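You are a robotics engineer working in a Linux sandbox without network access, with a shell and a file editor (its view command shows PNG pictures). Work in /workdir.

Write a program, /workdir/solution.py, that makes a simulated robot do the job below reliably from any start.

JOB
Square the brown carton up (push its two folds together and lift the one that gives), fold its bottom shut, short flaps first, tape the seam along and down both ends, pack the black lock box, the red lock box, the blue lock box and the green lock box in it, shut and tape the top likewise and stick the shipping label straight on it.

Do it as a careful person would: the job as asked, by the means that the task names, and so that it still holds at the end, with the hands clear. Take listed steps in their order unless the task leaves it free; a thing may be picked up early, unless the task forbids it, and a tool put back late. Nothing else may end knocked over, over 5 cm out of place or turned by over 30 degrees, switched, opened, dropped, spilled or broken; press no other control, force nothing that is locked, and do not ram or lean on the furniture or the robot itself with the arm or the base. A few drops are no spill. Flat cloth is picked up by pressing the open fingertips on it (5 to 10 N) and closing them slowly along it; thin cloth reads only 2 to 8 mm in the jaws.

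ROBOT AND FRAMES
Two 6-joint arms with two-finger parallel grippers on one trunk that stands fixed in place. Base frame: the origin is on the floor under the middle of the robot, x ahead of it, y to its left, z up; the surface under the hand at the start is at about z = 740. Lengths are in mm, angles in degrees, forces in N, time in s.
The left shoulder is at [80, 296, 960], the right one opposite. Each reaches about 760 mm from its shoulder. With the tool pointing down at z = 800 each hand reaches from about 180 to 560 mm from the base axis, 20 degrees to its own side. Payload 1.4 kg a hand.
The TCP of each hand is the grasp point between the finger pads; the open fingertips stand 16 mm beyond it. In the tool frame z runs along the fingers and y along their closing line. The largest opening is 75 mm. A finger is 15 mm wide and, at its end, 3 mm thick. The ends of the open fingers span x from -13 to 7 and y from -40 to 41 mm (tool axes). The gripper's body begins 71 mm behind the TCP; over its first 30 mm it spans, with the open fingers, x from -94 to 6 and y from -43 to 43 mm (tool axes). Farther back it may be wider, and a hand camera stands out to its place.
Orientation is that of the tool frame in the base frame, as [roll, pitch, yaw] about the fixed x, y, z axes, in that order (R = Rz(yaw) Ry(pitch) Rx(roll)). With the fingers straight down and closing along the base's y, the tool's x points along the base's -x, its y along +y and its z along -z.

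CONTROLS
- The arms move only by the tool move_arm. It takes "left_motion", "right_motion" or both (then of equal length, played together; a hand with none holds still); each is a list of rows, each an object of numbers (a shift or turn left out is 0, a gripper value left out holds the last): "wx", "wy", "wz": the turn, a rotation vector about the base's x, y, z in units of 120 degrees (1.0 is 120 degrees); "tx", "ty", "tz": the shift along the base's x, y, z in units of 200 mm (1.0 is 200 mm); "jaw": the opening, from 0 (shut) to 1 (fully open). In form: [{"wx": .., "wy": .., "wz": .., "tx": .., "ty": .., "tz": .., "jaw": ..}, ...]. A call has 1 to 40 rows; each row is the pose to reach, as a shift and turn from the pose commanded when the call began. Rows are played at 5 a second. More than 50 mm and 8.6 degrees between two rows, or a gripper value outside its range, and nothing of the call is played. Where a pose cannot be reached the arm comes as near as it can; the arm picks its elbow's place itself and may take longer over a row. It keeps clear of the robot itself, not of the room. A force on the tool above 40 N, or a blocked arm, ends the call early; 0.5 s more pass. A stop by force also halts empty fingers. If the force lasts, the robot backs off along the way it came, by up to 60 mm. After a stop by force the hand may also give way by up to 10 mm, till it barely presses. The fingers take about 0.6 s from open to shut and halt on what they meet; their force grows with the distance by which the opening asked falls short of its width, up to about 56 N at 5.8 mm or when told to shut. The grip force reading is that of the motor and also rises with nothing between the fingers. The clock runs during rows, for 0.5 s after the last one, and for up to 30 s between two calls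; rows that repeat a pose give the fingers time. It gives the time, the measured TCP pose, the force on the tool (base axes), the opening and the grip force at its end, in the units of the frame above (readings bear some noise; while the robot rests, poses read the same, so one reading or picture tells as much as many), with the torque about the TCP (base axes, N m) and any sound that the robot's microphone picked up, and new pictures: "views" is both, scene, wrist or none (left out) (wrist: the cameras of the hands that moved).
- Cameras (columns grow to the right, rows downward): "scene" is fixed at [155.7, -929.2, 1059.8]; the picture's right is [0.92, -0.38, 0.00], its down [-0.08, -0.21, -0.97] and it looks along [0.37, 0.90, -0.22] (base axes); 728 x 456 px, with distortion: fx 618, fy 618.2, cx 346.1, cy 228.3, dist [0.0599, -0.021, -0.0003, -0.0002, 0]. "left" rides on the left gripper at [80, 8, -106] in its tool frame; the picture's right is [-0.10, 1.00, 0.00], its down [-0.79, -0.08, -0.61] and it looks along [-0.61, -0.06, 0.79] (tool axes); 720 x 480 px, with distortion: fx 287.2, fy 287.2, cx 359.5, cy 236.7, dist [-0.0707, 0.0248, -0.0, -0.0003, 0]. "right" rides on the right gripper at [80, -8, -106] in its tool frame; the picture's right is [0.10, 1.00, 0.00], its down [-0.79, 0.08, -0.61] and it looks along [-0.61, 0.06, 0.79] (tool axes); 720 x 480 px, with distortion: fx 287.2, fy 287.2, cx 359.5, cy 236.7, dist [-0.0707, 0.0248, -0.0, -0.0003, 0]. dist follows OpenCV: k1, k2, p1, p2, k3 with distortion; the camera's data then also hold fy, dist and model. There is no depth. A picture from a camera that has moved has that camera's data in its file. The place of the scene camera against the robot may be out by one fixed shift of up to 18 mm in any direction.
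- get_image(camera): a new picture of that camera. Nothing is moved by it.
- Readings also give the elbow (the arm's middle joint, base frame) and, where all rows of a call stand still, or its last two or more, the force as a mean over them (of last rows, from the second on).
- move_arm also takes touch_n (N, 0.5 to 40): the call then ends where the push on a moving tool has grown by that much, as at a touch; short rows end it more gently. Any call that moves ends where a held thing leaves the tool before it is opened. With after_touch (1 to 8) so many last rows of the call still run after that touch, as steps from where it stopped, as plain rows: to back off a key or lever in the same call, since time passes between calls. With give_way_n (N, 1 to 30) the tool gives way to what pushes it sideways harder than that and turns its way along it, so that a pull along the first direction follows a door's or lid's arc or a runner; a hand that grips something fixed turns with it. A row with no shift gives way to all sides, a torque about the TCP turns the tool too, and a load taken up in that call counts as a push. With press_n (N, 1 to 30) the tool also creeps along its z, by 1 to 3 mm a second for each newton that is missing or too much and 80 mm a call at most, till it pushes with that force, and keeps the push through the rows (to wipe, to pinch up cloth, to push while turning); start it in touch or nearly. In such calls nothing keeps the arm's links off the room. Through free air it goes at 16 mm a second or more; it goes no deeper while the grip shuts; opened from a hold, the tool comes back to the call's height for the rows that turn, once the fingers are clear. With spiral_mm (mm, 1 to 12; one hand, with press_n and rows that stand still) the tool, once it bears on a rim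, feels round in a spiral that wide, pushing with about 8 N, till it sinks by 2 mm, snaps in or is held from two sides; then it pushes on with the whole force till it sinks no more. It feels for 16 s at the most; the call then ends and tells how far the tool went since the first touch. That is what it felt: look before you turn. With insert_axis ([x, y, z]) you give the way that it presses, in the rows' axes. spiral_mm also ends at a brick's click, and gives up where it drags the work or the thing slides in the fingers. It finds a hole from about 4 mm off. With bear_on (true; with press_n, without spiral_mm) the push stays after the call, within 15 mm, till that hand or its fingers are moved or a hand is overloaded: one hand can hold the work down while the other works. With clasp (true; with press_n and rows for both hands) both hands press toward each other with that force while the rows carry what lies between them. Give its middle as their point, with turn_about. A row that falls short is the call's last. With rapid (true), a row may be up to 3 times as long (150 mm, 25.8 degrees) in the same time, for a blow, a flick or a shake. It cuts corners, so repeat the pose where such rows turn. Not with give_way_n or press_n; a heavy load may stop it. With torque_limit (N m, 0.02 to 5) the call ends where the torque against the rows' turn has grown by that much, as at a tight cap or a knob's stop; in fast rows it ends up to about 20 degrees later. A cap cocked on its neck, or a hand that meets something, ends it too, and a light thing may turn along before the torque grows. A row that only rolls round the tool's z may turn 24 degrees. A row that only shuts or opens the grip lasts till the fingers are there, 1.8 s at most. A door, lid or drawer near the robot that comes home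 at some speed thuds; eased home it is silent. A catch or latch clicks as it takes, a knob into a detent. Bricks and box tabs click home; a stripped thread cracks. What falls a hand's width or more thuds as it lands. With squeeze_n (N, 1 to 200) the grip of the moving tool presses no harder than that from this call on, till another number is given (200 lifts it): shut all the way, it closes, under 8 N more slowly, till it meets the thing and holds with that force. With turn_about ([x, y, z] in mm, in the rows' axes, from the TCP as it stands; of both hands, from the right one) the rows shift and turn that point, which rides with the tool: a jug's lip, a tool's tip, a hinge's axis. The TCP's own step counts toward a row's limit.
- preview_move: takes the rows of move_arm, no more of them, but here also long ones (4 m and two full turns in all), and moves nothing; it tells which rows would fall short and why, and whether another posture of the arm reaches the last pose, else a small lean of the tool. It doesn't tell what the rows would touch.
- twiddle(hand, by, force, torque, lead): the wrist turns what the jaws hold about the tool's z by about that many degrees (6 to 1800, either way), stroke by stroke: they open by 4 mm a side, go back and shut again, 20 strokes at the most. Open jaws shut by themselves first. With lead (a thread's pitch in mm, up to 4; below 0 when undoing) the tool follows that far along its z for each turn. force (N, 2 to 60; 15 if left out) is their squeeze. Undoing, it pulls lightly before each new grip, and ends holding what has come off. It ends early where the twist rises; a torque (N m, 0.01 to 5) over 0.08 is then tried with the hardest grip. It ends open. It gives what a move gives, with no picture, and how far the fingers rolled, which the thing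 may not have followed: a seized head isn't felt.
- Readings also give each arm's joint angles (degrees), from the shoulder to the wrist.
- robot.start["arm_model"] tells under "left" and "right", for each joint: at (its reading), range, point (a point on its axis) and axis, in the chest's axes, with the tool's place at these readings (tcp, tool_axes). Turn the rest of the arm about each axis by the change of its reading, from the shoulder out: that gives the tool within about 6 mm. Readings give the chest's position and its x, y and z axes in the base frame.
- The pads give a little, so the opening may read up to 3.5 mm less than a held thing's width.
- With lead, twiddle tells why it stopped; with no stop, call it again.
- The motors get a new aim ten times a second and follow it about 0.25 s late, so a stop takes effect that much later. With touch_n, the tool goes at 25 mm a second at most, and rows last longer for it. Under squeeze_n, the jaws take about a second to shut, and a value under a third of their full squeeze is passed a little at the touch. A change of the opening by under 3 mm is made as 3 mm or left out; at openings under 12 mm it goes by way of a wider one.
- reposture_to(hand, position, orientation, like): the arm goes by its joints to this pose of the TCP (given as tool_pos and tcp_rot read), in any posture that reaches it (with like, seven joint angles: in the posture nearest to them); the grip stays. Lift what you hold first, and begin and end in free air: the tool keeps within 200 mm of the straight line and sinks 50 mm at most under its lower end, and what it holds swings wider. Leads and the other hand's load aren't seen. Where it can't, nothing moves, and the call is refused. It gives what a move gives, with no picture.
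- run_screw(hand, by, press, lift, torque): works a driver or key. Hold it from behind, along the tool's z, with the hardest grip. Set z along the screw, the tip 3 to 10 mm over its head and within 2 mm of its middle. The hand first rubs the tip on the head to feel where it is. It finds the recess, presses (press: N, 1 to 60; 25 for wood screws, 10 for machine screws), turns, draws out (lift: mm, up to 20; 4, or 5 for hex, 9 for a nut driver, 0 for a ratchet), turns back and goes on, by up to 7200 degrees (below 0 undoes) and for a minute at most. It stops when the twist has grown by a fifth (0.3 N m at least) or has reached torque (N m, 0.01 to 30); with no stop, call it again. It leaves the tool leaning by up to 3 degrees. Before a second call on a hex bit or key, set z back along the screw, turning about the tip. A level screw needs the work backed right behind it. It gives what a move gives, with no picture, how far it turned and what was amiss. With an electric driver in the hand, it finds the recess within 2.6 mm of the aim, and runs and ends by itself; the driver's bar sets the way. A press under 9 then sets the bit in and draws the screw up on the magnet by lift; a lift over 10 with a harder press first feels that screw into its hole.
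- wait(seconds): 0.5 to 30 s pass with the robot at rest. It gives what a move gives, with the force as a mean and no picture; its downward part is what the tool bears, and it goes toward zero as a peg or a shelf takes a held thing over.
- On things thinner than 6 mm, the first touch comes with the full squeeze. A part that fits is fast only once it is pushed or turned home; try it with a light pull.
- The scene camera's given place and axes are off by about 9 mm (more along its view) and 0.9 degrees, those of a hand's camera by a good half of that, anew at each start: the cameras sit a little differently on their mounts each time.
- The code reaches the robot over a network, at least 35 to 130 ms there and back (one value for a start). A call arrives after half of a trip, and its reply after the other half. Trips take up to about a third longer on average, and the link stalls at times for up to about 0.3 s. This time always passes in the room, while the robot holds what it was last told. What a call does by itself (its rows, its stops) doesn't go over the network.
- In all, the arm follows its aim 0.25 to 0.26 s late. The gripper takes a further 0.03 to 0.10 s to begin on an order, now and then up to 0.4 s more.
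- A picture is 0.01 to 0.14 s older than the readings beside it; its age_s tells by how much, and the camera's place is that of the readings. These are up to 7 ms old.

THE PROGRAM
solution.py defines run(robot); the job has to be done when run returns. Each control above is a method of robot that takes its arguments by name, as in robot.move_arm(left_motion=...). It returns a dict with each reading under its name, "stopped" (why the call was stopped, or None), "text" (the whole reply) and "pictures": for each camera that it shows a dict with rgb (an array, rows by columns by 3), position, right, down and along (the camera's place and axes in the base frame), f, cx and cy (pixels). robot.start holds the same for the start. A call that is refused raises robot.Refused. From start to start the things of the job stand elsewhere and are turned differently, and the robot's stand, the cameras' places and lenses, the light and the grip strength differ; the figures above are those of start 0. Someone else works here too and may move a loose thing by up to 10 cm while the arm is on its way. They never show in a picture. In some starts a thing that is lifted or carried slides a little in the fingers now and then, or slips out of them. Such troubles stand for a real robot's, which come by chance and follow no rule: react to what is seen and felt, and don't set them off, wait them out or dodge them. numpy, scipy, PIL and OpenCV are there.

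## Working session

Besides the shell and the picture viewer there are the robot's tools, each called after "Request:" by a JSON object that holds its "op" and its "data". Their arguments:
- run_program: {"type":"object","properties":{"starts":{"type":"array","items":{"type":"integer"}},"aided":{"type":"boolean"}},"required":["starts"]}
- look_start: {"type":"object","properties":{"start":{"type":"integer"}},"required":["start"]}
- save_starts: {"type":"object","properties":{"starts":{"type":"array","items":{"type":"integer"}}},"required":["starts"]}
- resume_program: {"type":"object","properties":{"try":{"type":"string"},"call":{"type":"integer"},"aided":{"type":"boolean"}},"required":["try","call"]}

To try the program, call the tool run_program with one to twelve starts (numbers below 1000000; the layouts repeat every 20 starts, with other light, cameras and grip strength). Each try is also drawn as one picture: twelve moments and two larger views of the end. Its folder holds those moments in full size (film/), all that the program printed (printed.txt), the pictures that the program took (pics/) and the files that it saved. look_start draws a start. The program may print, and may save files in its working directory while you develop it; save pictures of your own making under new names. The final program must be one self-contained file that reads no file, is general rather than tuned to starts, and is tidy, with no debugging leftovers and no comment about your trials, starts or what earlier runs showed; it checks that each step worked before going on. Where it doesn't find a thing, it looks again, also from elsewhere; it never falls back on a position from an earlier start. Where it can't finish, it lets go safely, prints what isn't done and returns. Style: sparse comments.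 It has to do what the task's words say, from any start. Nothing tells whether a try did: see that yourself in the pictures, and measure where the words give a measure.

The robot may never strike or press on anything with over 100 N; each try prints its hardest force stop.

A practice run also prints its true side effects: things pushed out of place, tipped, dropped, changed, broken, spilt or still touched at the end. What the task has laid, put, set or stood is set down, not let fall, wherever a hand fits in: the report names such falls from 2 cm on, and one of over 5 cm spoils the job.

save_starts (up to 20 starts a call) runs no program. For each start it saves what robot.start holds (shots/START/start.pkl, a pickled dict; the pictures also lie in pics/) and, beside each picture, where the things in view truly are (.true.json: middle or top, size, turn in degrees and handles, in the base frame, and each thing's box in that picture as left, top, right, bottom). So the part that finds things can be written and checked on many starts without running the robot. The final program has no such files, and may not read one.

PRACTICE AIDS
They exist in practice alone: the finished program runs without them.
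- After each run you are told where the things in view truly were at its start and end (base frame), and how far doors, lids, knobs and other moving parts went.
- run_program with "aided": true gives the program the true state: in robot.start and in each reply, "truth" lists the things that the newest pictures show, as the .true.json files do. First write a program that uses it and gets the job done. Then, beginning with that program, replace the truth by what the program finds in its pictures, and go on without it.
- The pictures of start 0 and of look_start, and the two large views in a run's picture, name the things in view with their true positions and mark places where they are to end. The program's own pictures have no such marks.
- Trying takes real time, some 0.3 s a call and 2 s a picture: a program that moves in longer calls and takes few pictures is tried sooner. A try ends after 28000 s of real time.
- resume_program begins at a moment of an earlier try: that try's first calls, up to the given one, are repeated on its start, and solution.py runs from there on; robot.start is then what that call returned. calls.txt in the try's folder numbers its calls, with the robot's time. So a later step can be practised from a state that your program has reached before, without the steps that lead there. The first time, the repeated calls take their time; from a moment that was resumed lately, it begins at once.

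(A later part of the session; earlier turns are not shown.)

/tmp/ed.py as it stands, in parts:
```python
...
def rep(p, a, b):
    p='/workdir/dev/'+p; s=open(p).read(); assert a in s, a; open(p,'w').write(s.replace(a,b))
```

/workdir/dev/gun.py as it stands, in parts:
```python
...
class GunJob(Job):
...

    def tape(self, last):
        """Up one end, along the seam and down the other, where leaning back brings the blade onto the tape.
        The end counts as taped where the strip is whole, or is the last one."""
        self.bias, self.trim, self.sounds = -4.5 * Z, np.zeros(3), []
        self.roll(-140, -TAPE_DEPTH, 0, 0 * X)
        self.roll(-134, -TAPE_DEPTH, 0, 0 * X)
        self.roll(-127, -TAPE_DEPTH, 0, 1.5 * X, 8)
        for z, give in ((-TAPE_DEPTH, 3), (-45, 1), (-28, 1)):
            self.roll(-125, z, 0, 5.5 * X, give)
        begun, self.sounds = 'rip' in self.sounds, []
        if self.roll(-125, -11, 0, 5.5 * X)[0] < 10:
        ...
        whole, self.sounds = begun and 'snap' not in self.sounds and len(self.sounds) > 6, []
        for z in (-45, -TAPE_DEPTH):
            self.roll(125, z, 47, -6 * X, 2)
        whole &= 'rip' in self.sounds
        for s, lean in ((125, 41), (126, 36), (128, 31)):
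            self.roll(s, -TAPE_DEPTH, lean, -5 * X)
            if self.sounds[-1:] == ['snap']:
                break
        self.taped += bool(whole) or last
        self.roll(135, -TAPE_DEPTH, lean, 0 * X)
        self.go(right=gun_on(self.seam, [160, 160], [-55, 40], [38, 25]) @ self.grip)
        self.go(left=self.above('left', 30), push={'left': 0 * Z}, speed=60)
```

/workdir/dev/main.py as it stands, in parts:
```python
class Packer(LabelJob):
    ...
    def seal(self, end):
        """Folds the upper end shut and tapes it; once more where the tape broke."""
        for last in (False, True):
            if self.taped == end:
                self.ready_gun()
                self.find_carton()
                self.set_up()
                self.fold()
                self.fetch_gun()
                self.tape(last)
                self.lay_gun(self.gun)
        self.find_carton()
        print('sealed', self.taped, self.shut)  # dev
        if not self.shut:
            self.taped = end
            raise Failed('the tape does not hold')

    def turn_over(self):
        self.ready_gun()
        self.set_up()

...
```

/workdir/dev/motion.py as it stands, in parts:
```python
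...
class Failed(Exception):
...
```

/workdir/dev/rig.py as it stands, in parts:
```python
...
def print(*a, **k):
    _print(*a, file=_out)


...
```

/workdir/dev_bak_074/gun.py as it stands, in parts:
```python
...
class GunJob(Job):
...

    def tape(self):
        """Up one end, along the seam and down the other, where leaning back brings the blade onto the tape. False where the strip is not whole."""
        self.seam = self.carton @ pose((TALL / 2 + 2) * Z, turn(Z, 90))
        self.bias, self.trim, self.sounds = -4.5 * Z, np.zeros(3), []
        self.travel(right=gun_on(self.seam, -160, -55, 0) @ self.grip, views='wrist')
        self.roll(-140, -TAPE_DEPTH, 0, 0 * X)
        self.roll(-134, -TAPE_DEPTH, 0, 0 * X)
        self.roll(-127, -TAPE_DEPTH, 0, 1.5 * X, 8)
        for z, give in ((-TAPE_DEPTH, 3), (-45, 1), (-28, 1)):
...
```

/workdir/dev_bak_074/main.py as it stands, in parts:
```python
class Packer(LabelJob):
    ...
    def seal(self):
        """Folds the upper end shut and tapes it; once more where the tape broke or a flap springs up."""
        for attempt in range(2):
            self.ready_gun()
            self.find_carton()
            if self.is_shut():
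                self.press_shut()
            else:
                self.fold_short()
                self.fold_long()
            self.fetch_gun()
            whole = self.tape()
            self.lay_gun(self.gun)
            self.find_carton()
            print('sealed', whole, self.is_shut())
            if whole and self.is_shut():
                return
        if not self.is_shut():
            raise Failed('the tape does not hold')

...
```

```bash
cd /workdir && cat dev/fold.py | cut -c1-220 && cat dev/build.sh && cat dev/e50.py
```

```text
SHORT_STEPS = np.array([-22, -22, 0, 20, 35, 50, 70, 90, 105, 118])
LONG_STEPS = np.array([-15, -15, 0, 15, 30, 44, 58, 74, 90])
PINCH_STEPS = np.array([0, 15, 27, 38, 45, 52])
HOLD_STEPS, HOLD_WIDTH = np.array([10, 10, 28, 45, 60, 75, 90]), 40
SPREAD = 70
FOOT = np.array([-52, 0, -16.5])
SHORT_SIDES = {'left': 90, 'right': 270}
SHORT_FLAPS = ('carton inside', 'carton flap 090', 'carton flap 270')


class FoldJob(GunJob):
    def set_flaps(self, *flaps):
        self.put_carton(self.carton, flaps, self.below)

    def flap_ways(self, side, angles, along, both=False):
        """Ways of pushing a flap through these angles with the shut fingertips, or both spread along it, and how good each is."""
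        inward, sideways, roll, change = combinations(np.arange(-40, 41, 10), [0] if both else np.arange(-45, 46, 15),
                                                      np.arange(0, 360, 180 if both else 30), [0, .5])
        lean = 1 - change[:, None] * np.clip(angles / angles[-1], 0, 1)
        R = turn(Y, inward[:, None] * lean) @ turn(X, sideways[:, None] * lean) @ (DOWN @ turn(Z, roll))[:, None]
        ways = self.on_flap(side, angles, along, self.carton[:3, :3] @ turn(Z, side) @ R)
        ways[:, 0, 2, 3] += 45
        self.info = np.c_[inward, sideways, roll, change]  # dev
        return ways, -np.abs(inward - 25 + angles[2]) / 6 - np.abs(sideways) / 15

    def foot_ways(self, side):
        """Ways of pressing both short flaps down with the long edge of the fingers, leaving room for one long flap."""
        lean, way_round, skew, x = combinations(np.arange(-40, 41, 10), [90, -90], [-20, -10, 0, 10, 20], [-10, -20, -30])
        R = turn(Y, lean) @ turn(Z, way_round + skew) @ DOWN @ turn(Y, 34)
        feet = self.carton @ pose(R=turn(Z, side)) @ tip_at(x[:, None] * X + (TALL / 2 - 8) * Z, R, FOOT)
        return shifted(feet[:, None], np.array([95, 45, 0, 0, 0, 0, 30, 95])[:, None] * Z), -np.abs(lean) / 10 - np.abs(skew) / 10

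    def pinch_ways(self, side):
        """Ways of taking a flap by a corner, turning it inward and letting it go."""
        end, y, swing, roll = combinations([1, -1], [70, 80, 90, 98], np.arange(30, 81, 10), [90, -90])
        grips = pose(np.c_[0 * y, end * y, 0 * y + 56], turn(X, -end * swing) @ DOWN @ turn(Z, roll))
        ways = self.carton @ flap_pose(side, np.maximum(np.r_[0, PINCH_STEPS, PINCH_STEPS[2]], min(self.flaps[side], 45))) @ grips[:, None]
        ways[:, [0, -1]] = ways[:, [0, -1]] @ pose(-65 * Z)
        self.pinfo = np.c_[end, y, swing, roll]  # dev
        return ways, -np.abs(y - 80) / 10

    def hold_ways(self, side):
        """Ways of pressing the last flap down and holding both, a finger on either side of the seam."""
        tilt, way_round, y = combinations(np.arange(20, 61, 5), [90, -90], [40, 50, 60, 70, 80])
        R = self.carton[:3, :3] @ turn(-X, tilt) @ turn(Z, way_round) @ DOWN
        tips = apply(self.carton @ flap_pose(side, HOLD_STEPS), [3.5, 0, 55]) - (HOLD_WIDTH / 2 + 1.5) * self.carton[:3, :3] @ heading(side)
        tips[0, 2] += 45
        self.hinfo = np.c_[tilt, way_round, y]  # dev
        return tip_at(tips + y[:, None, None] * self.carton[:3, 1], R[:, None], [0, 0, 15]), -np.abs(tilt - 45) / 10 - y / 3

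    def bear(self, side, angle, force):
        return -force * (self.carton @ flap_pose(side, angle))[:3, 0]

    def plan_short(self, folding):
        """The ways of these hands on their short flaps, and that of a hand with no flap left to its wall."""
        ways, ranks = {}, {}
        for h, side in SHORT_SIDES.items():
            ways[h], bonus = self.flap_ways(side, SHORT_STEPS, 0, h == 'left')
            if h not in folding:
                ways[h] = shifted(ways[h][:, np.minimum(np.arange(len(SHORT_STEPS)), 2)], -72 * Z)
            ranks[h] = self.ranked(h, ways[h], (*SHORT_FLAPS, f'carton wall {side}') if h not in folding else SHORT_FLAPS, SPREAD * (h == 'left'), bonus, count=60)
        score, i, j = self.pair(ways, ranks, (SPREAD, 0))
        if i is None:
            raise Failed('no room to fold the short flaps')
        print('short', folding, score, self.info[j])  # dev
        return {'left': ways['left'][i], 'right': ways['right'][j]}

    def flap_lag(self, h, side, angle):
        """By how many degrees the fingertips on a flap trail this angle."""
        x, y, z = apply(inv(self.carton @ flap_pose(side, angle)), apply(self.arms[h].now, [-1.5, 0, 12]))
        return np.degrees(np.arctan2(x - 6, z))

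    def push_short(self, h, ways):
        """One hand pushes its flap over, harder where that lags; the other bears against the opposite wall and feels where it is."""
        K, brace, side, force, k = self.carton, self.other(h), SHORT_SIDES[h], 5., 3
        for step in range(18):
            push = self.bear(side, SHORT_STEPS[k], force)
            self.go(**{h: self.carton @ inv(K) @ ways[h][k], brace.hand: ways[brace.hand][k]}, speed=45,
                    push={h: push, brace.hand: -push * [1, 1, 0]}, hold=1 + 15 * (k == len(SHORT_STEPS) - 1))
            self.put_carton(shifted(K, -(brace.lag @ K[:3, 1]) * K[:3, 1]), self.flaps.values(), self.below)
            lag = self.flap_lag(h, side, SHORT_STEPS[k])
            self.state(self.count, SHORT_STEPS[k], 'lag', round(lag), round(force, 1), (self.carton - K)[:3, 3], self.left.exerted(), self.right.exerted())  # dev
            force, k = np.clip(force + lag / 6, 2.5, 9), k + (lag < 9)
            if k == len(SHORT_STEPS):
                break
        return {hand: self.carton @ inv(K) @ way if hand == h else way for hand, way in ways.items()}, k - 1

    def fold_short(self, folding):
        """Both short flaps are pushed over at once, so that the forces cancel; spread fingers keep the walls square."""
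        for attempt in range(4):
            self.set_up()
            ways = self.plan_short(folding)
            at = lambda k: {h: ways[h][k] for h in HANDS}
            if self.arrive(at(0), self.find_carton, jaw={'left': SPREAD, 'right': 0}):
                break
        else:
            raise Failed('the carton does not stay in its place')
        self.go(**at(1), speed=80)
        self.go(**at(2), speed=40)
        if len(folding) == 1:
            ways, k = self.push_short(*folding, ways)
        else:
            for k, force in enumerate((4.5, 4.5, 4.5, 3.5, 2.5, 2.5, 2.5), 3):
                push = {h: self.bear(side, SHORT_STEPS[k], force) for h, side in SHORT_SIDES.items()}
                self.go(**at(k), speed=45, push=push, hold=1 + 15 * (k == len(SHORT_STEPS) - 1))
                self.state(self.count, SHORT_STEPS[k], self.left.exerted(), self.right.exerted())  # dev
        self.go(**at([k - 1, k - 2, max(k - 3, 1)]), speed=70, push={h: 0 * Z for h in HANDS})
        self.go(**{h: self.above(h, 60) if h in folding else ways[h][0] for h in HANDS})
        self.set_flaps(0, 70, 0, 70)
        self.inspect_carton(False)

    def plan_long(self):
        """The long flap that goes first, the left hand's way with it, and the right hand's way onto the short flaps."""
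        options, flaps = [], dict(self.flaps)
        for side in [side for side in (0, 180) if flaps[180 - side] < flaps[side] + 18]:
            (ways, bonus), (feet, ease) = self.pinch_ways(side), self.foot_ways(side)
            swept = [block(self.carton @ flap_pose(180 - side, a), [-2, -LONG / 2, 0], [2, LONG / 2, FLAP]) for a in range(10, 91, 10)]
            gap = np.min([block_gap(*self.left.balls(ways[:, 5], 4), *b) for b in swept], 0)
            ways, bonus = ways[gap > 3], (bonus + np.minimum(gap, 12) - 12)[gap > 3]
            self.pinfo = np.c_[self.pinfo, gap][gap > 3]  # dev
            self.set_flaps(-5, 98, -5, 98)
            ranks = {'left': self.ranked('left', ways, ('carton inside', f'carton flap {side:03}'), 4, bonus, most=6, count=80)}
            self.set_flaps(*np.roll([42, 90, -10, 90], side // 90))
            ranks['right'] = self.ranked('right', feet, SHORT_FLAPS, 0, ease, most=8, count=40)
            self.set_flaps(*flaps.values())
            score, i, j = self.pair({'right': feet, 'left': ways[:, [0, 1, 1, 2, 3, 4, 4, 4]]}, ranks)
            if i is not None:
                options.append((score, side, ways[i], feet[j]))
                print('   pinch', side, round(score, 1), self.pinfo[i], [round(s, 1) for s, k in ranks['left'] if k == i])  # dev
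        if not options:
            raise Failed('no room to fold the long flaps')
        print('long', [o[:2] for o in options])  # dev
        return max(options, key=lambda o: o[0])[1:]

    def fold_long(self):
        """The right hand keeps the short flaps down while the left turns a long one over them; then the last one follows."""
        for attempt in range(4):
            self.set_up()
            side, pinch, foot = self.plan_long()
            if self.arrive({'left': pinch[0], 'right': foot[0]}, self.find_carton, jaw={'right': 0, 'left': 30}):
                break
        else:
            raise Failed('the carton does not stay in its place')
        self.right.point = FOOT
        self.go(left=pinch[1], right=foot[1], speed=60)
        self.go(left=pinch[1], right=foot[2], speed=40, push={'right': -4 * Z}, jaw={'left': 0}, squeeze_n=40, hold=2)
        self.state(self.count, 'foot', self.right.exerted(), self.left.width)  # dev
        crease = inv(self.left.now) @ self.carton @ flap_pose(side, 0)
        crease[1, 3] = 0
        self.go(left=pinch[2:5], spin=20, push={'left': -3 * Z}, hold=1)
        if not 1 < self.left.width < 6:
            raise Failed('the first long flap is not in the fingers')
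        self.go(right=foot[-1], speed=80, push={'right': 0 * Z})
        self.right.point = TIP
        self.go(left=pinch[5], spin=20, hold=1)
        self.state(self.count, 'turned')  # dev
        self.set_flaps(*np.roll([45, 88, 0, 88], side // 90))
        self.follow_pinch(side, crease)
        way, hold = self.plan_last(side)
        self.push_last(side, way, pinch, crease)
        if not self.taped:
            self.draw_square(180 - side)
        self.go(left=pinch[4:2:-1], spin=25, push={'left': 0 * Z})
        self.stay('left', jaw={'left': 26}, hold=2)
        self.go(left=pinch[7], speed=60)
        self.state(self.count, 'let go')  # dev
        self.set_flaps(*np.roll([28, 90, 90, 90], side // 90))
        self.hold_shut(side, self.carton @ hold)
        self.go(right=self.above('right', 60), push={'right': 0 * Z})
        self.state(self.count, 'held', self.left.exerted())  # dev

    def plan_last(self, side):
        """In the carton's frame: the right fingertips' way on the flap opposite, and the left ones' way to hold both down."""
        other = 180 - side
        ways, bonus = zip(*[self.flap_ways(other, LONG_STEPS, y * (1 - other / 90)) for y in (-5, -20, -35)])
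        ways, bonus = np.concatenate(ways), np.concatenate([b - 2 * k for k, b in enumerate(bonus)])
        ranks = {'right': self.ranked('right', ways, SHORT_FLAPS + (f'carton flap {other:03}', f'carton wall {other}'), 0, bonus, False, 8, 120)}
        holds, bonus = self.hold_ways(side)
        ranks['left'] = self.ranked('left', holds, 'carton', HOLD_WIDTH, bonus)
        score, i, j = self.pair({'left': holds, 'right': ways[:, [-1] * len(HOLD_STEPS)]}, ranks, (HOLD_WIDTH, 0))
        if i is None:
            raise Failed('no room to fold the last flap')
        print('last', score, self.hinfo[i], self.info[j % len(self.info)], j // len(self.info))  # dev
        return inv(self.carton) @ ways[j], inv(self.carton) @ holds[i]

    def follow_pinch(self, side, crease):
        """Takes the carton's place from the crease of the flap in the left fingers."""
        C = self.left.now @ crease
        K = place([*C[:2, 3], bearing(C[:3, 1]) - 90 - side], self.carton[2, 3]) @ pose(-WIDE / 2 * heading(side))
        self.put_carton(K, self.flaps.values(), self.below)

    def push_last(self, side, way, pinch, crease):
        """The fingertips stay a little ahead of the flap. Where it lags they press harder, and the first flap is rocked to free it."""
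        last, force, k, stuck = 180 - side, 7., 3, 0
        self.travel(right=self.carton @ way[0])
        self.go(right=self.carton @ way[1], speed=80)
        self.go(right=self.carton @ way[2], speed=40)
        for step in range(16):
            push = self.bear(last, LONG_STEPS[k], force)
            self.go(left=pinch[(5, 5, 4, 6, 6, 4)[stuck % 6]], right=self.carton @ way[k], speed=45, spin=20,
                    push={'right': push, 'left': -push * [1, 1, 0] - 3 * Z}, hold=1)
            self.follow_pinch(side, crease)
            lag = self.flap_lag('right', last, LONG_STEPS[k])
            self.state(self.count, LONG_STEPS[k], 'lag', round(lag), round(force, 1), placing(self.carton), self.left.exerted(), self.right.exerted())  # dev
            force = np.clip(force + lag / 6, 6, 11)
            k, stuck = (k + 1, 0) if lag < 8 else (k, stuck + 1)
            if k == len(way):
                return self.stay('right', push={'right': -10 * Z})
        raise Failed('the last flap does not fold')

    def draw_square(self, side):
        """The fingertips on the last flap draw its wall along until the corners are square."""
        skew = np.radians(np.clip(self.shear + .5, -1.8, 1.8)) * WIDE * (side / 90 - 1)
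        along = np.sign(skew) * self.carton[:3, 1]
        before = (self.right.tip - self.left.tip) @ along
        for step in range(6 * (abs(skew) > 1)):
            self.go(right=shifted(self.right.goal, 4 * along), rows=2, hold=1)
            self.state(self.count, 'draw', round(skew, 1), round((self.right.tip - self.left.tip) @ along - before, 1))  # dev
            if (self.right.tip - self.left.tip) @ along - before > abs(skew):
                break

    def hold_shut(self, side, way):
        self.travel(left=way[0], jaw={'left': HOLD_WIDTH})
        self.go(left=way[1:3], speed=60)
        for k, force in enumerate((3.5, 6, 6.5), 3):
            self.go(left=way[k], speed=45, push={'left': self.bear(side, HOLD_STEPS[k], force)})
            self.state(self.count, self.left.exerted())  # dev
        self.go(left=way[-1], speed=30, push={'left': -15 * Z}, hold=2)

    def press_shut(self):
        """Presses both long flaps down where they have been folded before."""
        width = np.clip(WIDE + 30 - 2 * FLAP * np.sin(np.radians(min(self.flaps[0], self.flaps[180]))), HOLD_WIDTH, 75)
        ways, bonus = self.hold_ways(0)
        ways = shifted(ways[:, -1:], np.array([75, 35, 0])[:, None] * Z)
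        found = self.ranked('left', ways, 'carton', width, bonus)
        if not found:
            raise Failed('the carton is out of reach')
        way = ways[found[0][1]]
        self.travel(left=way[0], jaw={'left': width})
        self.go(left=way[1], speed=40, push={'left': -4 * Z})
        self.go(left=way[2], speed=30, push={'left': -15 * Z}, hold=2)

    def fold(self):
        """Ends with the left hand holding the upper end shut."""
        if min(self.flaps[0], self.flaps[180]) > 42:
            self.press_shut()
        else:
            for attempt in range(3):
                folding = [h for h, side in SHORT_SIDES.items() if self.flaps[side] < 52]
                if folding and max(self.flaps[0], self.flaps[180]) < 20:
                    self.fold_short(folding)
            self.fold_long()
        self.set_flaps(*SHUT)
        self.find_carton(hands=('right',))
        if not self.shut:
            raise Failed('the flaps are not down')
#!/bin/bash
cd /workdir/dev; cat core.py vision.py sight.py space.py motion.py find.py boxes.py job.py gun.py fold.py pack.py label.py main.py rig.py "$@" > ../solution.py; python3 -m py_compile ../solution.py


SRC = (None, None)


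def main(g):
    g.do()
```

```bash
cd /workdir && grep -n "def state" -A8 dev/rig.py | cut -c1-220; for r in 089_start262 093_start299; do echo == $r; awk '/STEP 7/,/STEP 8/' runs/$r/printed.txt | grep -E " F |sealed|Trouble" | sed -E 's/ F .* slid [-0-9.]+//' | cut -c1-90 | tr '\n' ';' | cut -c1-5000; echo; done
```

```text
106:    def state(self, *a):
107-        T, K = self.truth(), self.carton_true()
108-        print('    ', *a, K is not None and f"K {K[:3, 3]} yaw {bearing(K[:3, 1]) - 90:.1f}" + (f" z {K[:3, 2].round(2).tolist()}" if abs(K[2, 2]) < .9995 else ''),
109-              *[''.join(w[0] for w in k.split()[:2]) + '=' + str(round(t['now'])) for k, t in sorted(T.items()) if 'now' in t and (abs(t['now']) > 2.5 and k not in ('back wall', 'left wall'))])
110-
111-
112-class Rig(Dev, Packer):
113-    MEMO = ("seam", "bias", "trim", "end", "grip", "flaps", "below", 'carton', 'blocks', 'gun', 'boxes', 'label', 'notes', 'start', 'known', 'top', 'flat', 'shear',
114-            'leaflet', 'home', 'work', 'gauge', 'rest', 'todo', 'packed', 'zone', 'carrying', 'gun_used', 'stage', 'seat', 'sounds', 'labelled', 'taped', 'ajar')
== 089_start262

== 093_start299
```

```bash
cd /workdir && ls runs | grep -E "^(089|093)"; for r in 089_start262 093_start299; do echo == $r; grep -nE "STEP|sealed|Trouble" runs/$r/printed.txt | cut -c1-120; grep -cE "rip|snap" runs/$r/printed.txt; done; grep -E "rip|snap" runs/093_start299/printed.txt | cut -c1-100 | tail -70 | tr '\n' ';'
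```

```text
089_start248
089_start251
089_start256
089_start260
089_start261
089_start262
089_start263
089_start264
089_start265
089_start267
089_start270
089_start278
093_start280
093_start281
093_start282
093_start283
093_start284
093_start286
093_start288
093_start291
093_start292
093_start293
093_start294
093_start299
== 089_start262
0
== 093_start299
0
```

```bash
cd /workdir && ls -la runs/093_start299 | head -20; sed -n 1,60p dev/rig.py | cut -c1-200
```

```text
total 74764
drwxr-xr-x   2 agent agent    4096 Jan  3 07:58 .
drwxr-xr-x 255 agent agent   12288 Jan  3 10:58 ..
-rw-r--r--   1 agent agent  483628 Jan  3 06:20 c001_left.png
-rw-r--r--   1 agent agent  458736 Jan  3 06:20 c001_right.png
-rw-r--r--   1 agent agent  471342 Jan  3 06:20 c002_left.png
-rw-r--r--   1 agent agent  438101 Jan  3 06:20 c002_right.png
-rw-r--r--   1 agent agent  456331 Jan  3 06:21 c003_left.png
-rw-r--r--   1 agent agent  433993 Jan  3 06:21 c003_right.png
-rw-r--r--   1 agent agent  477224 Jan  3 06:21 c004_left.png
-rw-r--r--   1 agent agent  434139 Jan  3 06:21 c004_right.png
-rw-r--r--   1 agent agent  480383 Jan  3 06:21 c005_left.png
-rw-r--r--   1 agent agent  448624 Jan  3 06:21 c005_right.png
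-rw-r--r--   1 agent agent  492729 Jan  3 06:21 c006_left.png
-rw-r--r--   1 agent agent  418192 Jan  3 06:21 c006_right.png
-rw-r--r--   1 agent agent  476003 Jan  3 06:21 c007_left.png
-rw-r--r--   1 agent agent  431982 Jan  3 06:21 c007_right.png
-rw-r--r--   1 agent agent  478649 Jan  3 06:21 c008_left.png
-rw-r--r--   1 agent agent  434050 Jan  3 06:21 c008_right.png
-rw-r--r--   1 agent agent  479002 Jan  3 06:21 c009_left.png


import pickle, time, copy, threading, os
np.set_printoptions(precision=1, suppress=True, linewidth=200, legacy='1.25')
_out = open('out.txt', 'a', buffering=1)
_print = print
LIMIT = [1500]


def _watch():
    while time.process_time() < LIMIT[0]:
        time.sleep(5)
    _print('watchdog', flush=True)
    os._exit(3)


threading.Thread(target=_watch, daemon=True).start()


def print(*a, **k):
    _print(*a, file=_out)


class Dev:
    """Logging and resuming."""
    quiet = False

    def resume(self, src=None, cal=None):
        self.log, self.shots = [], {}
        if src and os.path.exists(f'/workdir/runs/{src}/log2.pkl'):
            self.log = [l for l in pickle.load(open(f'/workdir/runs/{src}/log2.pkl', 'rb')) if l['reply']['time'] <= self.reply['time'] + .01]
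            for h in HANDS:
                self.arms[h].__dict__.update(copy.deepcopy(self.log[-1]['arms'][h]))
            self.__dict__.update(copy.deepcopy(self.log[-1].get('memo', {})))
            self.count = self.log[-1]['n']
        elif src:
            old = [l for l in pickle.load(open(f'/workdir/runs/{src}/log.pkl', 'rb')) if l[2]['time'] <= self.reply['time'] + .01]
            self.count = old[-1][0]
            for h in HANDS:
                arm = self.arms[h]
                arm.aim = old[-1][1][h]
                arm.lead = ik(h, arm.aim)[0] - arm.q
        else:
            self.count = 0
        if cal:
            for h, p in pickle.load(open(f'/workdir/dev/{cal}.pkl', 'rb')).items():
                self.arms[h].par = p
        Body.take(self, self.reply)
        self.blocks.update(FURNITURE)
        self.__dict__.setdefault('known', {}).update({t['name']: t for t in self.reply.get('truth', [])})
        self.t0 = time.time()
        print('resumed', self.count, self.reply['time'])
        return self

    def take(self, reply):
        before = {h: self.arms[h].read for h in HANDS}
        Body.take(self, reply)
        self.count += 1
        for t in reply.get('truth', []):
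            was = self.__dict__.setdefault('known', {}).get(t['name'])
```

```bash
cd /workdir && for r in 089_start262 093_start299; do echo == $r; grep -nE "STEP|sealed|Trouble" runs/$r/out.txt | cut -c1-80 | tr '\n' ';'; echo; awk '/STEP 7/,/STEP 8/' runs/$r/out.txt | grep -E " F |rip|snap|sealed|Trouble" | sed -E 's/ F .*//; s/^ +//' | cut -c1-60 | tr '\n' ';' | cut -c1-4500; echo; done
```

```text
== 089_start262
2:STEP 0 looking the table over 0 0.0 1;4:STEP 1 making room 17 79.6 26;6:STEP 2 squaring the carton up 17 79.6 26;35:STEP 3 standing it on end 57 193.7 36;45:STEP 4 folding and taping the bottom 67 220.4 38;154:sealed 1 True;155:STEP 5 turning it over 175 436.0 55;175:STEP 6 packing the boxes 193 487.7 61;297:STEP 7 folding and taping the top 288 744.8 85;455:sealed 2 True;456:STEP 8 labelling 441 1060.3 111;471:STEP 9 putting the tape gun back 529 1192.7 116;478:STEP 10 clearing the hands 539 1211.6 117;
gun 332 22.0 ('err', array([-2.3, -0.9, -6.2]), -0.2, 3);gun 334 22.0 ('err', array([5. , 5.4, 4.6]), -106.1, 88);335 -140 -62 0;336 -134 -62 0;337 -127 -62 0;#338 t=838.2 (1192) | l [ 391.1 -111.1  835. ] err [-1.8  5.;338 -125 -62 0;#339 t=839.6 (1196) | l [ 391.1 -111.1  835. ] err [-1.8  5.;339 -125 -45 0;#340 t=841.0 (1199) | l [ 391.1 -111.1  835. ] err [-1.7  5.;340 -125 -28 0;#341 t=842.4 (1202) | l [ 391.1 -111.1  835. ] err [-1.7  5.;341 -125 -11 0;342 -126 -10 1;343 -124 20 2;344 -100 20 4;345 -98 13 5;346 -98 12 5;#347 t=851.7 (1224) | l [ 390.4 -110.6  833.7] err [-2.2  5.;347 -75 12 7;#348 t=853.9 (1229) | l [ 390.4 -110.6  833.6] err [-2.2  5.;348 -50 12 8;#349 t=855.3 (1232) | l [ 390.5 -110.7  833.9] err [-2.   5.;349 -35 12 9;350 -20 12 10;355 10 12 17;356 40 12 24;#357 t=873.5 (1269) | l [410.1 -57.3 841.9] err [-3.6 -2.9  ;357 70 12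 32;358 96 12 38;359 108 17 42;360 135 14 44;361 136 -11 46;362 126 -11 47;#363 t=883.8 (1291) | l [407.7 -59.2 841.8] err [-5.8 -4.9  ;363 125 -11 47;#364 t=885.2 (1293) | l [407.7 -59.2 841.9] err [-5.8 -5.   ;364 125 -28 47;365 125 -45 47;#366 t=887.9 (1299) | l [407.9 -59.  841.8] err [-5.6 -4.8  ;366 125 -62 47;#367 t=889.3 (1302) | l [407.9 -58.8 841.9] err [-5.5 -4.6  ;367 125 -62 41;368 135 -62 41;gun 379 22.0 ('err', array([-1.8,  2.3,  0.5]), 0.3, 0);gun 394 22.0 ('err', array([-1.6,  1.1,  0.2]), -0.1, 0);gun 396 22.0 ('err', array([0.9, 0.9, 1.8]), -76.3, 90);397 -140 -62 0;398 -134 -62 0;399 -127 -62 0;#400 t=973.1 (1428) | l [375.7 -97.1 833. ] err [-17.6  18.9;400 -125 -62 0;#401 t=974.5 (1431) | l [375.7 -97.1 833. ] err [-17.5  18.9;401 -125 -45 0;402 -125 -28 0;#403 t=977.3 (1438) | l [374.9 -96.  831.8] err [-18.3  19.9;403 -125 -11 0;404 -126 -10 1;405 -124 20 2;406 -100 20 4;#407 t=983.8 (1455) | l [374.3 -96.1 831.8] err [-18.7  19.6;407 -98 13 5;408 -98 12 5;#409 t=986.6 (1461) | l [374.2 -96.2 831.7] err [-18.8  19.4;409 -75 12 7;#410 t=988.6 (1465) | l [374.2 -96.2 831.7] err [-18.7  19.4;410 -50 12 8;#411 t=990.0 (1469) | l [374.2 -96.2 831.7] err [-18.7  19.3;411 -35 12 9;#412 t=991.3 (1471) | l [374.3 -96.2 831.7] err [-18.6  19.3;412 -20 12 10;#417 t=1004.2 (1498) | l [409.3 -56.6 842.7] err [-4.4 -2.5 ;417 10 12 17;#418 t=1006.5 (1503) | l [408.6 -56.2 841.9] err [-5.1 -2.1 ;418 40 12 24;#419 t=1009.1 (1508) | l [408.6 -56.2 841.9] err [-5.1 -2.2 ;419 70 12 32;#420 t=1011.3 (1512) | l [408.6 -56.2 841.9] err [-5.  -2.2 ;420 96 12 38;421 108 17 42;422 135 14 44;423 136 -11 46;424 126 -11 47;#425 t=1019.2 (1530) | l [406.7 -58.3 841.4] err [-6.8 -4.4 ;425 125 -11 47;426 125 -28 47;#427 t=1022.0 (1537) | l [407.  -58.  841.4] err [-6.4 -4.1 ;427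 125 -45 47;#428 t=1023.4 (1540) | l [406.7 -58.2 841.5] err [-6.7 -4.3 ;428 125 -62 47;#429 t=1025.0 (1544) | l [406.8 -58.  841.7] err [-6.6 -4.1 ;429 125 -62 41;#430 t=1026.4 (1547) | l [406.8 -58.  841.7] err [-6.5 -4.2 ;430 126 -62 36;431 135 -62 36;sealed 2 True;

== 093_start299
2:STEP 0 looking the table over 0 0.0 1;4:STEP 1 making room 17 80.7 25;23:STEP 2 squaring the carton up 37 133.8 29;55:STEP 3 standing it on end 67 219.0 40;65:STEP 4 folding and taping the bottom 77 244.8 42;126:Trouble with folding and taping the bottom: stopped in row 8 (right hand): t;131:STEP 4 folding and taping the bottom 162 430.8 63;194:sealed 1 True;195:STEP 5 turning it over 216 549.1 67;216:STEP 6 packing the boxes 234 606.0 74;353:STEP 7 folding and taping the top 337 891.1 100;516:sealed 2 True;517:STEP 8 labelling 483 1189.6 117;532:STEP 9 putting the tape gun back 571 1322.2 122;539:STEP 10 clearing the hands 581 1343.2 123;
gun 381 22.0 ('err', array([-0.2,  3.5,  2.5]), -0.6, 0);gun 383 22.0 ('err', array([ 0.1, -0.2,  3.2]), 60.9, 90);384 -140 -62 0;385 -134 -62 0;386 -127 -62 0;#387 t=990.6 (1396) | l [ 383.9 -137.9  836.8] err [3.  6.2 ;387 -125 -62 0;#388 t=992.1 (1399) | l [ 384.  -138.2  837.3] err [3.1 6.  ;388 -125 -45 0;#389 t=993.5 (1402) | l [ 384.  -138.2  837.3] err [3.2 6.  ;389 -125 -28 0;#390 t=994.9 (1405) | l [ 383.9 -138.1  837. ] err [3.1 5.9 ;390 -125 -11 0;391 -126 -10 1;392 -124 20 2;393 -100 20 4;#394 t=1001.6 (1419) | l [ 383.6 -136.4  835. ] err [ 2.8  7;394 -98 13 5;395 -98 12 5;#396 t=1004.4 (1424) | l [ 383.6 -136.4  834.5] err [ 2.9  7;396 -75 12 7;#397 t=1006.4 (1427) | l [ 383.5 -136.4  834.5] err [ 2.8  7;397 -50 12 8;#398 t=1007.8 (1430) | l [ 383.6 -136.4  834.9] err [ 2.9  7;398 -35 12 9;#399 t=1009.2 (1432) | l [ 383.6 -136.4  834.5]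 err [ 2.9  7;399 -20 12 10;#404 t=1021.3 (1452) | l [401.4 -82.4 844.7] err [ 1.5 -3.6 ;404 10 12 17;#405 t=1023.7 (1457) | l [401.4 -82.4 844.8] err [ 1.5 -3.7 ;405 40 12 24;#406 t=1026.2 (1461) | l [401.5 -82.4 844.7] err [ 1.6 -3.7 ;406 70 12 32;#407 t=1028.6 (1465) | l [401.5 -82.4 844.7] err [ 1.7 -3.7 ;407 96 12 38;408 108 17 42;409 135 14 44;410 136 -11 46;411 126 -11 47;#412 t=1036.8 (1480) | l [389.6 -82.7 843.6] err [-10.2  -4.;412 125 -11 47;#413 t=1038.2 (1483) | l [390.5 -81.7 844.6] err [-9.3 -3.  ;413 125 -28 47;414 125 -45 47;415 125 -62 47;416 125 -62 41;417 126 -62 36;418 128 -62 31;#419 t=1046.9 (1501) | l [400.3 -83.4 844.8] err [ 0.6 -4.9 ;419 135 -62 31;#420 t=1048.7 (1504) | l [400.4 -83.4 844.9] err [ 0.7 -4.9 ;#422 t=1060.0 (1521) | l [402.4 -78.1 862.4] err [ 2.8  0.4 ;gun 437 21.8 ('err', array([-1.7,  2.6,  1.9]), 0.3, 0);gun 439 21.8 ('err', array([ 0.7, -0.9,  2.8]), 21.2, 90);440 -140 -62 0;441 -134 -62 0;442 -127 -62 0;#443 t=1107.8 (1592) | l [ 370.1 -124.4  835.6] err [-12.7  ;443 -125 -62 0;#444 t=1109.2 (1595) | l [ 370.1 -124.3  835.5] err [-12.7  ;444 -125 -45 0;#445 t=1110.7 (1598) | l [ 370.2 -124.1  835.4] err [-12.6  ;445 -125 -28 0;#446 t=1112.0 (1601) | l [ 370.2 -124.1  835.4] err [-12.5  ;446 -125 -11 0;447 -126 -10 1;448 -124 20 2;449 -100 20 4;450 -98 13 5;#451 t=1119.9 (1619) | l [ 369.1 -122.   833.3] err [-13.5  ;451 -98 12 5;#452 t=1121.5 (1622) | l [ 369.1 -122.   833.2] err [-13.5  ;452 -75 12 7;#453 t=1123.5 (1626) | l [ 369.6 -121.6  833.1] err [-13.   ;453 -50 12 8;#454 t=1124.9 (1628) | l [ 369.6 -121.6  833.1] err [-13.  2;454 -35 12 9;#455 t=1126.3 (1630) | l [ 369.6 -121.6  833.1] err [-12.9  ;455 -20 12 10;#460 t=1138.0 (1649) | l [408.1 -91.9 843.7] err [-0.3 -3.5 ;460 10 12 17;#461 t=1140.5 (1653) | l [408.1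 -91.9 843.7] err [-0.3 -3.5 ;461 40 12 24;#462 t=1142.9 (1657) | l [408.1 -91.9 843.7] err [-0.3 -3.6 ;462 70 12 32;#463 t=1145.1 (1661) | l [407.7 -91.6 843. ] err [-0.7 -3.2 ;463 96 12 38;#464 t=1146.7 (1664) | l [407.7 -91.5 843. ] err [-0.7 -3.2 ;464 108 17 42;465 135 14 44;466 136 -11 46;467 126 -11 47;#468 t=1153.3 (1678) | l [404.2 -92.4 842.3] err [-4.1 -4.2 ;468 125 -11 47;#469 t=1154.7 (1680) | l [404.2 -92.4 842.2] err [-4.  -4.1 ;469 125 -28 47;#470 t=1156.1 (1683) | l [404.2 -92.4 842.3] err [-4.  -4.1 ;470 125 -45 47;#471 t=1157.5 (1685) | l [404.2 -92.4 842.3] err [-4.  -4.1 ;471 125 -62 47;472 125 -62 41;#473 t=1160.5 (1691) | l [404.5 -92.4 842.3] err [-3.7 -4.2 ;473 126 -62 36;474 135 -62 36;sealed 2 True;
```

```bash
cd /workdir/dev && cat > /tmp/p1.py <<'E'
from ed import rep
rep('main.py', '''        """Folds the upper end shut and tapes it; once more where the tape broke."""
        for last in (False, True):
''', '''        """Folds the upper end shut and tapes it; anew where the tape broke."""
        for attempt in range(4):
''')
rep('main.py', 'self.tape(last)', 'self.tape()')
rep('main.py', '''            raise Failed('the tape does not hold')
''', '''            raise Failed('the tape does not hold')
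        if self.taped == end:
            self.taped += 1
            print(f'Not done: one whole strip of tape over the {("bottom", "top")[end]}')
''')
rep('gun.py', 'def tape(self, last):', 'def tape(self):')
rep('gun.py', 'The end counts as taped where the strip is whole, or is the last one."""', 'The end counts as taped where the tape is heard to unwind all the way."""')
rep('gun.py', 'self.taped += bool(whole) or last', 'self.taped += bool(whole)')
E
PYTHONPATH=. python3 /tmp/p1.py && ./final.sh && diff bak103/solution.py ../solution.py; grep -n "\.tape(" ../solution.py; mkdir -p bak105 && cp core.py vision.py sight.py space.py motion.py find.py boxes.py job.py gun.py fold.py pack.py label.py main.py ../solution.py bak105/; df -h /workdir | tail -1
```

```text
  2754  18821 145228 ../solution.py
2101c2101
<     def tape(self, last):
---
>     def tape(self):
2103c2103
<         The end counts as taped where the strip is whole, or is the last one."""
---
>         The end counts as taped where the tape is heard to unwind all the way."""
2141c2141
<         self.taped += bool(whole) or last
---
>         self.taped += bool(whole)
2704,2705c2704,2705
<         """Folds the upper end shut and tapes it; once more where the tape broke."""
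<         for last in (False, True):
---
>         """Folds the upper end shut and tapes it; anew where the tape broke."""
>         for attempt in range(4):
2712c2712
<                 self.tape(last)
---
>                 self.tape()
2717a2718,2720
>         if self.taped == end:
>             self.taped += 1
>             print(f'Not done: one whole strip of tape over the {("bottom", "top")[end]}')
2712:                self.tape()
/dev/vda        252G   13G   69G  16% /
```

Request:
{"op": "run_program", "data": {"starts": [327,329,333,334,335,336,337,338,340,342,348,352]}}

```text
start 327: the program ran to its end; ended at 1175 s after 526 calls; force stops 0; side effects: none; picture: runs/105_start327/film.png
truly, at the start (base frame, mm): brown carton middle [523.0, -95.0, 742.0], turned -87.0 degrees; black lock box middle [445.0, 103.0, 758.0], turned -2.0 degrees; brown carton inside top [483.0, -97.0, 818.0], turned -87.0 degrees; red lock box middle [380.0, 206.0, 758.0], turned 46.0 degrees; blue lock box middle [571.0, 100.0, 758.0], turned 88.0 degrees; green lock box middle [486.0, 235.0, 758.0], turned 84.0 degrees; shipping label middle [693.0, 87.0, 815.0], turned -74.0 degrees; brown carton left bottom flap middle [441.0, -64.0, 748.0], turned to 0.0 degrees (shut 90.0, open 0.0); brown carton front bottom flap middle [439.0, -100.0, 742.0], turned to 0.0 degrees (shut 90.0, open 0.0); brown carton back bottom flap middle [448.0, -249.0, 751.0], turned to 0.0 degrees (shut 90.0, open 0.0); brown carton left wall middle [520.0, -60.0, 748.0], turned to 2.0 degrees (shut 90.0, open 0.0); brown carton right bottom flap middle [454.0, -284.0, 744.0], turned to -0.0 degrees (shut 90.0, open 0.0); brown carton back wall middle [532.0, -244.0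, 751.0], turned to 178.0 degrees (shut 90.0, open 0.0); brown carton left top flap middle [600.0, -55.0, 748.0], turned to 0.0 degrees (shut 90.0, open 0.0); brown carton right wall middle [534.0, -280.0, 744.0], turned to 2.0 degrees (shut 90.0, open 0.0); brown carton front top flap middle [606.0, -90.0, 742.0], turned to 0.0 degrees (shut 90.0, open 0.0)
truly, at the end (base frame, mm): brown carton middle [481.0, -89.0, 787.0], turned -51.0 degrees; shipping label middle [405.0, -166.0, 835.0], turned -141.0 degrees; brown carton back top flap middle [391.0, -163.0, 833.0], turned to 90.2 degrees (shut 90.0, open 0.0); brown carton back wall middle [362.0, -187.0, 787.0], turned to 90.6 degrees (shut 90.0, open 0.0); brown carton right top flap middle [467.0, -196.0, 829.0], turned to 89.9 degrees (shut 90.0, open 0.0); brown carton left top flap middle [375.0, -80.0, 829.0], turned to 89.9 degrees (shut 90.0, open 0.0); brown carton back bottom flap middle [391.0, -163.0, 742.0], turned to 90.0 degrees (shut 90.0, open 0.0); brown carton right wall middle [491.0, -225.0, 787.0], turned to 89.4 degrees (shut 90.0, open 0.0); brown carton front top flap middle [451.0, -113.0, 833.0], turned to 90.2 degrees (shut 90.0, open 0.0); brown carton left wall middle [351.0, -51.0, 787.0], turned to 89.4 degrees (shut 90.0, open 0.0); blue tape gun middle [488.0, -501.0, 769.0], turned 7.0 degrees
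truly, parts that move: brown carton left bottom flap turns from 90 (shut) to 0 (open) degrees: 0 at the start, 0 to 119.4 on the way, 89.7 at the end; brown carton front bottom flap turns from 90 (shut) to 0 (open) degrees: 0 at the start, -3.6 to 90.3 on the way, 90 at the end; brown carton back bottom flap turns from 90 (shut) to 0 (open) degrees: 0 at the start, -13.2 to 90.3 on the way, 90 at the end; brown carton left wall turns from 90 (shut) to 0 (open) degrees: 2 at the start, 2 to 90.5 on the way, 89.4 at the end; brown carton right bottom flap turns from 90 (shut) to 0 (open) degrees: -0 at the start, -1.6 to 122.5 on the way, 89.7 at the end; brown carton back wall turns from 90 (shut) to 0 (open) degrees: 178 at the start, 45.7 to 178 on the way, 90.6 at the end; brown carton left top flap turns from 90 (shut) to 0 (open) degrees: 0 at the start, 0 to 117.9 on the way, 89.9 at the end; brown carton right wall turns from 90 (shut) to 0 (open) degrees: 2 at the start, 2 to 134.3 on the way, 89.4 at the end

start 329: the program ran to its end; ended at 1151 s after 533 calls; force stops 0; side effects: none; picture: runs/105_start329/film.png
truly, at the start (base frame, mm): brown carton middle [350.0, -153.0, 742.0], turned -64.0 degrees; black lock box middle [356.0, 72.0, 758.0], turned -152.0 degrees; brown carton inside top [314.0, -170.0, 818.0], turned -64.0 degrees; red lock box middle [376.0, 255.0, 758.0], turned -93.0 degrees; blue lock box middle [488.0, 93.0, 758.0], turned 171.0 degrees; green lock box middle [542.0, 217.0, 758.0], turned 120.0 degrees; shipping label middle [675.0, 123.0, 815.0], turned -112.0 degrees; brown carton left wall middle [334.0, -121.0, 748.0], turned to 2.0 degrees (shut 90.0, open 0.0); brown carton left bottom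 flap middle [263.0, -157.0, 748.0], turned to 0.0 degrees (shut 90.0, open 0.0); brown carton left top flap middle [406.0, -86.0, 748.0], turned to 0.0 degrees (shut 90.0, open 0.0); brown carton front bottom flap middle [275.0, -190.0, 742.0], turned to 0.0 degrees (shut 90.0, open 0.0); brown carton front top flap middle [425.0, -116.0, 742.0], turned to 0.0 degrees (shut 90.0, open 0.0); brown carton back wall middle [416.0, -287.0, 751.0], turned to 178.0 degrees (shut 90.0, open 0.0); brown carton back bottom flap middle [341.0, -324.0, 751.0], turned to 0.0 degrees (shut 90.0, open 0.0); brown carton back top flap middle [491.0, -250.0, 751.0], turned to 0.0 degrees (shut 90.0, open 0.0); brown carton right wall middle [432.0, -319.0, 744.0], turned to 2.0 degrees (shut 90.0, open 0.0)
truly, at the end (base frame, mm): brown carton middle [477.0, -91.0, 787.0], turned -49.0 degrees; shipping label middle [400.0, -171.0, 835.0], turned -138.0 degrees; brown carton back top flap middle [390.0, -167.0, 833.0], turned to 90.2 degrees (shut 90.0, open 0.0); brown carton back wall middle [361.0, -192.0, 787.0], turned to 90.5 degrees (shut 90.0, open 0.0); brown carton right top flap middle [467.0, -197.0, 829.0], turned to 89.9 degrees (shut 90.0, open 0.0); brown carton left top flap middle [371.0, -85.0, 829.0], turned to 89.9 degrees (shut 90.0, open 0.0); brown carton back bottom flap middle [390.0, -167.0, 742.0], turned to 90.0 degrees (shut 90.0, open 0.0); brown carton front top flap middle [448.0, -116.0, 833.0], turned to 90.2 degrees (shut 90.0, open 0.0); brown carton right wall middle [492.0, -226.0, 787.0], turned to 89.5 degrees (shut 90.0, open 0.0); brown carton left wall middle [346.0, -57.0, 787.0], turned to 89.5 degrees (shut 90.0, open 0.0); blue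 tape gun middle [511.0, -460.0, 769.0], turned 15.0 degrees
truly, parts that move: brown carton left wall turns from 90 (shut) to 0 (open) degrees: 2 at the start, 2 to 91.8 on the way, 89.5 at the end; brown carton left bottom flap turns from 90 (shut) to 0 (open) degrees: 0 at the start, 0 to 121.2 on the way, 89.7 at the end; brown carton left top flap turns from 90 (shut) to 0 (open) degrees: 0 at the start, 0 to 120.6 on the way, 89.9 at the end; brown carton front bottom flap turns from 90 (shut) to 0 (open) degrees: 0 at the start, -5.1 to 90.3 on the way, 90 at the end; brown carton front top flap turns from 90 (shut) to 0 (open) degrees: 0 at the start, -15.2 to 90.3 on the way, 90.2 at the end; brown carton back wall turns from 90 (shut) to 0 (open) degrees: 178 at the start, 45 to 178 on the way, 90.5 at the end; brown carton back bottom flap turns from 90 (shut) to 0 (open) degrees: 0 at the start, -15.6 to 90.3 on the way, 90 at the end; brown carton back top flap turns from 90 (shut) to 0 (open) degrees: 0 at the start, -1.2 to 90.3 on the way, 90.2 at the end
Trouble with packing the boxes: stopped in row 5 (left hand): the held thing left the tool; the commanded pose is now the measured one
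Trouble with packing the boxes: stopped in row 5 (left hand): the held thing left the tool; the commanded pose is now the measured one
Trouble with packing the boxes: stopped in row 5 (right hand): the held thing left the tool; the commanded pose is now the measured one

start 333: the program ran to its end; ended at 1147 s after 523 calls; force stops 0; side effects: none; picture: runs/105_start333/film.png
truly, at the start (base frame, mm): brown carton middle [470.0, -135.0, 742.0], turned -104.0 degrees; black lock box middle [527.0, 198.0, 758.0], turned -124.0 degrees; brown carton inside top [432.0, -125.0, 818.0], turned -104.0 degrees; red lock box middle [322.0, 85.0, 758.0], turned 173.0 degrees; blue lock box middle [528.0, 54.0, 758.0], turned 11.0 degrees; green lock box middle [340.0, 259.0, 758.0], turned -106.0 degrees; shipping label middle [650.0, 90.0, 815.0], turned -87.0 degrees; brown carton front bottom flap middle [389.0, -115.0, 742.0], turned to 0.0 degrees (shut 90.0, open 0.0); brown carton left bottom flap middle [401.0, -82.0, 748.0], turned to 0.0 degrees (shut 90.0, open 0.0); brown carton back bottom flap middle [353.0, -260.0, 751.0], turned to 0.0 degrees (shut 90.0, open 0.0); brown carton left wall middle [479.0, -101.0, 748.0], turned to 2.0 degrees (shut 90.0, open 0.0); brown carton right bottom flap middle [349.0, -295.0, 744.0], turned to -0.0 degrees (shut 90.0, open 0.0); brown carton back wall middle [435.0, -280.0, 751.0], turned to 178.0 degrees (shut 90.0, open 0.0); brown carton right wall middle [426.0, -315.0, 744.0], turned to 2.0 degrees (shut 90.0, open 0.0); brown carton left top flap middle [556.0, -120.0, 748.0], turned to 0.0 degrees (shut 90.0, open 0.0); brown carton front top flap middle [552.0, -155.0,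 742.0], turned to 0.0 degrees (shut 90.0, open 0.0)
truly, at the end (base frame, mm): brown carton middle [461.0, -53.0, 787.0], turned -50.0 degrees; shipping label middle [385.0, -128.0, 835.0], turned -140.0 degrees; brown carton back wall middle [343.0, -152.0, 787.0], turned to 90.4 degrees (shut 90.0, open 0.0); brown carton back top flap middle [372.0, -127.0, 833.0], turned to 90.2 degrees (shut 90.0, open 0.0); brown carton right top flap middle [449.0, -159.0, 829.0], turned to 89.9 degrees (shut 90.0, open 0.0); brown carton right wall middle [473.0, -188.0, 787.0], turned to 89.6 degrees (shut 90.0, open 0.0); brown carton left top flap middle [355.0, -45.0, 829.0], turned to 89.9 degrees (shut 90.0, open 0.0); brown carton back bottom flap middle [372.0, -127.0, 742.0], turned to 90.0 degrees (shut 90.0, open 0.0); blue tape gun middle [436.0, -498.0, 769.0], turned 13.0 degrees; brown carton front top flap middle [431.0, -77.0, 833.0], turned to 90.1 degrees (shut 90.0, open 0.0); brown carton left wall middle [330.0, -16.0, 787.0], turned to 89.6 degrees (shut 90.0, open 0.0)
truly, parts that move: brown carton front bottom flap turns from 90 (shut) to 0 (open) degrees: 0 at the start, -2.3 to 90.3 on the way, 90 at the end; brown carton left bottom flap turns from 90 (shut) to 0 (open) degrees: 0 at the start, 0 to 120.9 on the way, 89.7 at the end; brown carton back bottom flap turns from 90 (shut) to 0 (open) degrees: 0 at the start, -12.7 to 90.3 on the way, 90 at the end; brown carton left wall turns from 90 (shut) to 0 (open) degrees: 2 at the start, 2 to 135 on the way, 89.6 at the end; brown carton right bottom flap turns from 90 (shut) to 0 (open) degrees: -0 at the start, -0 to 121.4 on the way, 89.7 at the end; brown carton back wall turns from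 90 (shut) to 0 (open) degrees: 178 at the start, 45 to 178 on the way, 90.4 at the end; brown carton right wall turns from 90 (shut) to 0 (open) degrees: 2 at the start, 2 to 135 on the way, 89.6 at the end; brown carton left top flap turns from 90 (shut) to 0 (open) degrees: 0 at the start, 0 to 119.3 on the way, 89.9 at the end

start 334: the program ran to its end; ended at 1083 s after 488 calls; force stops 0; side effects: none; picture: runs/105_start334/film.png
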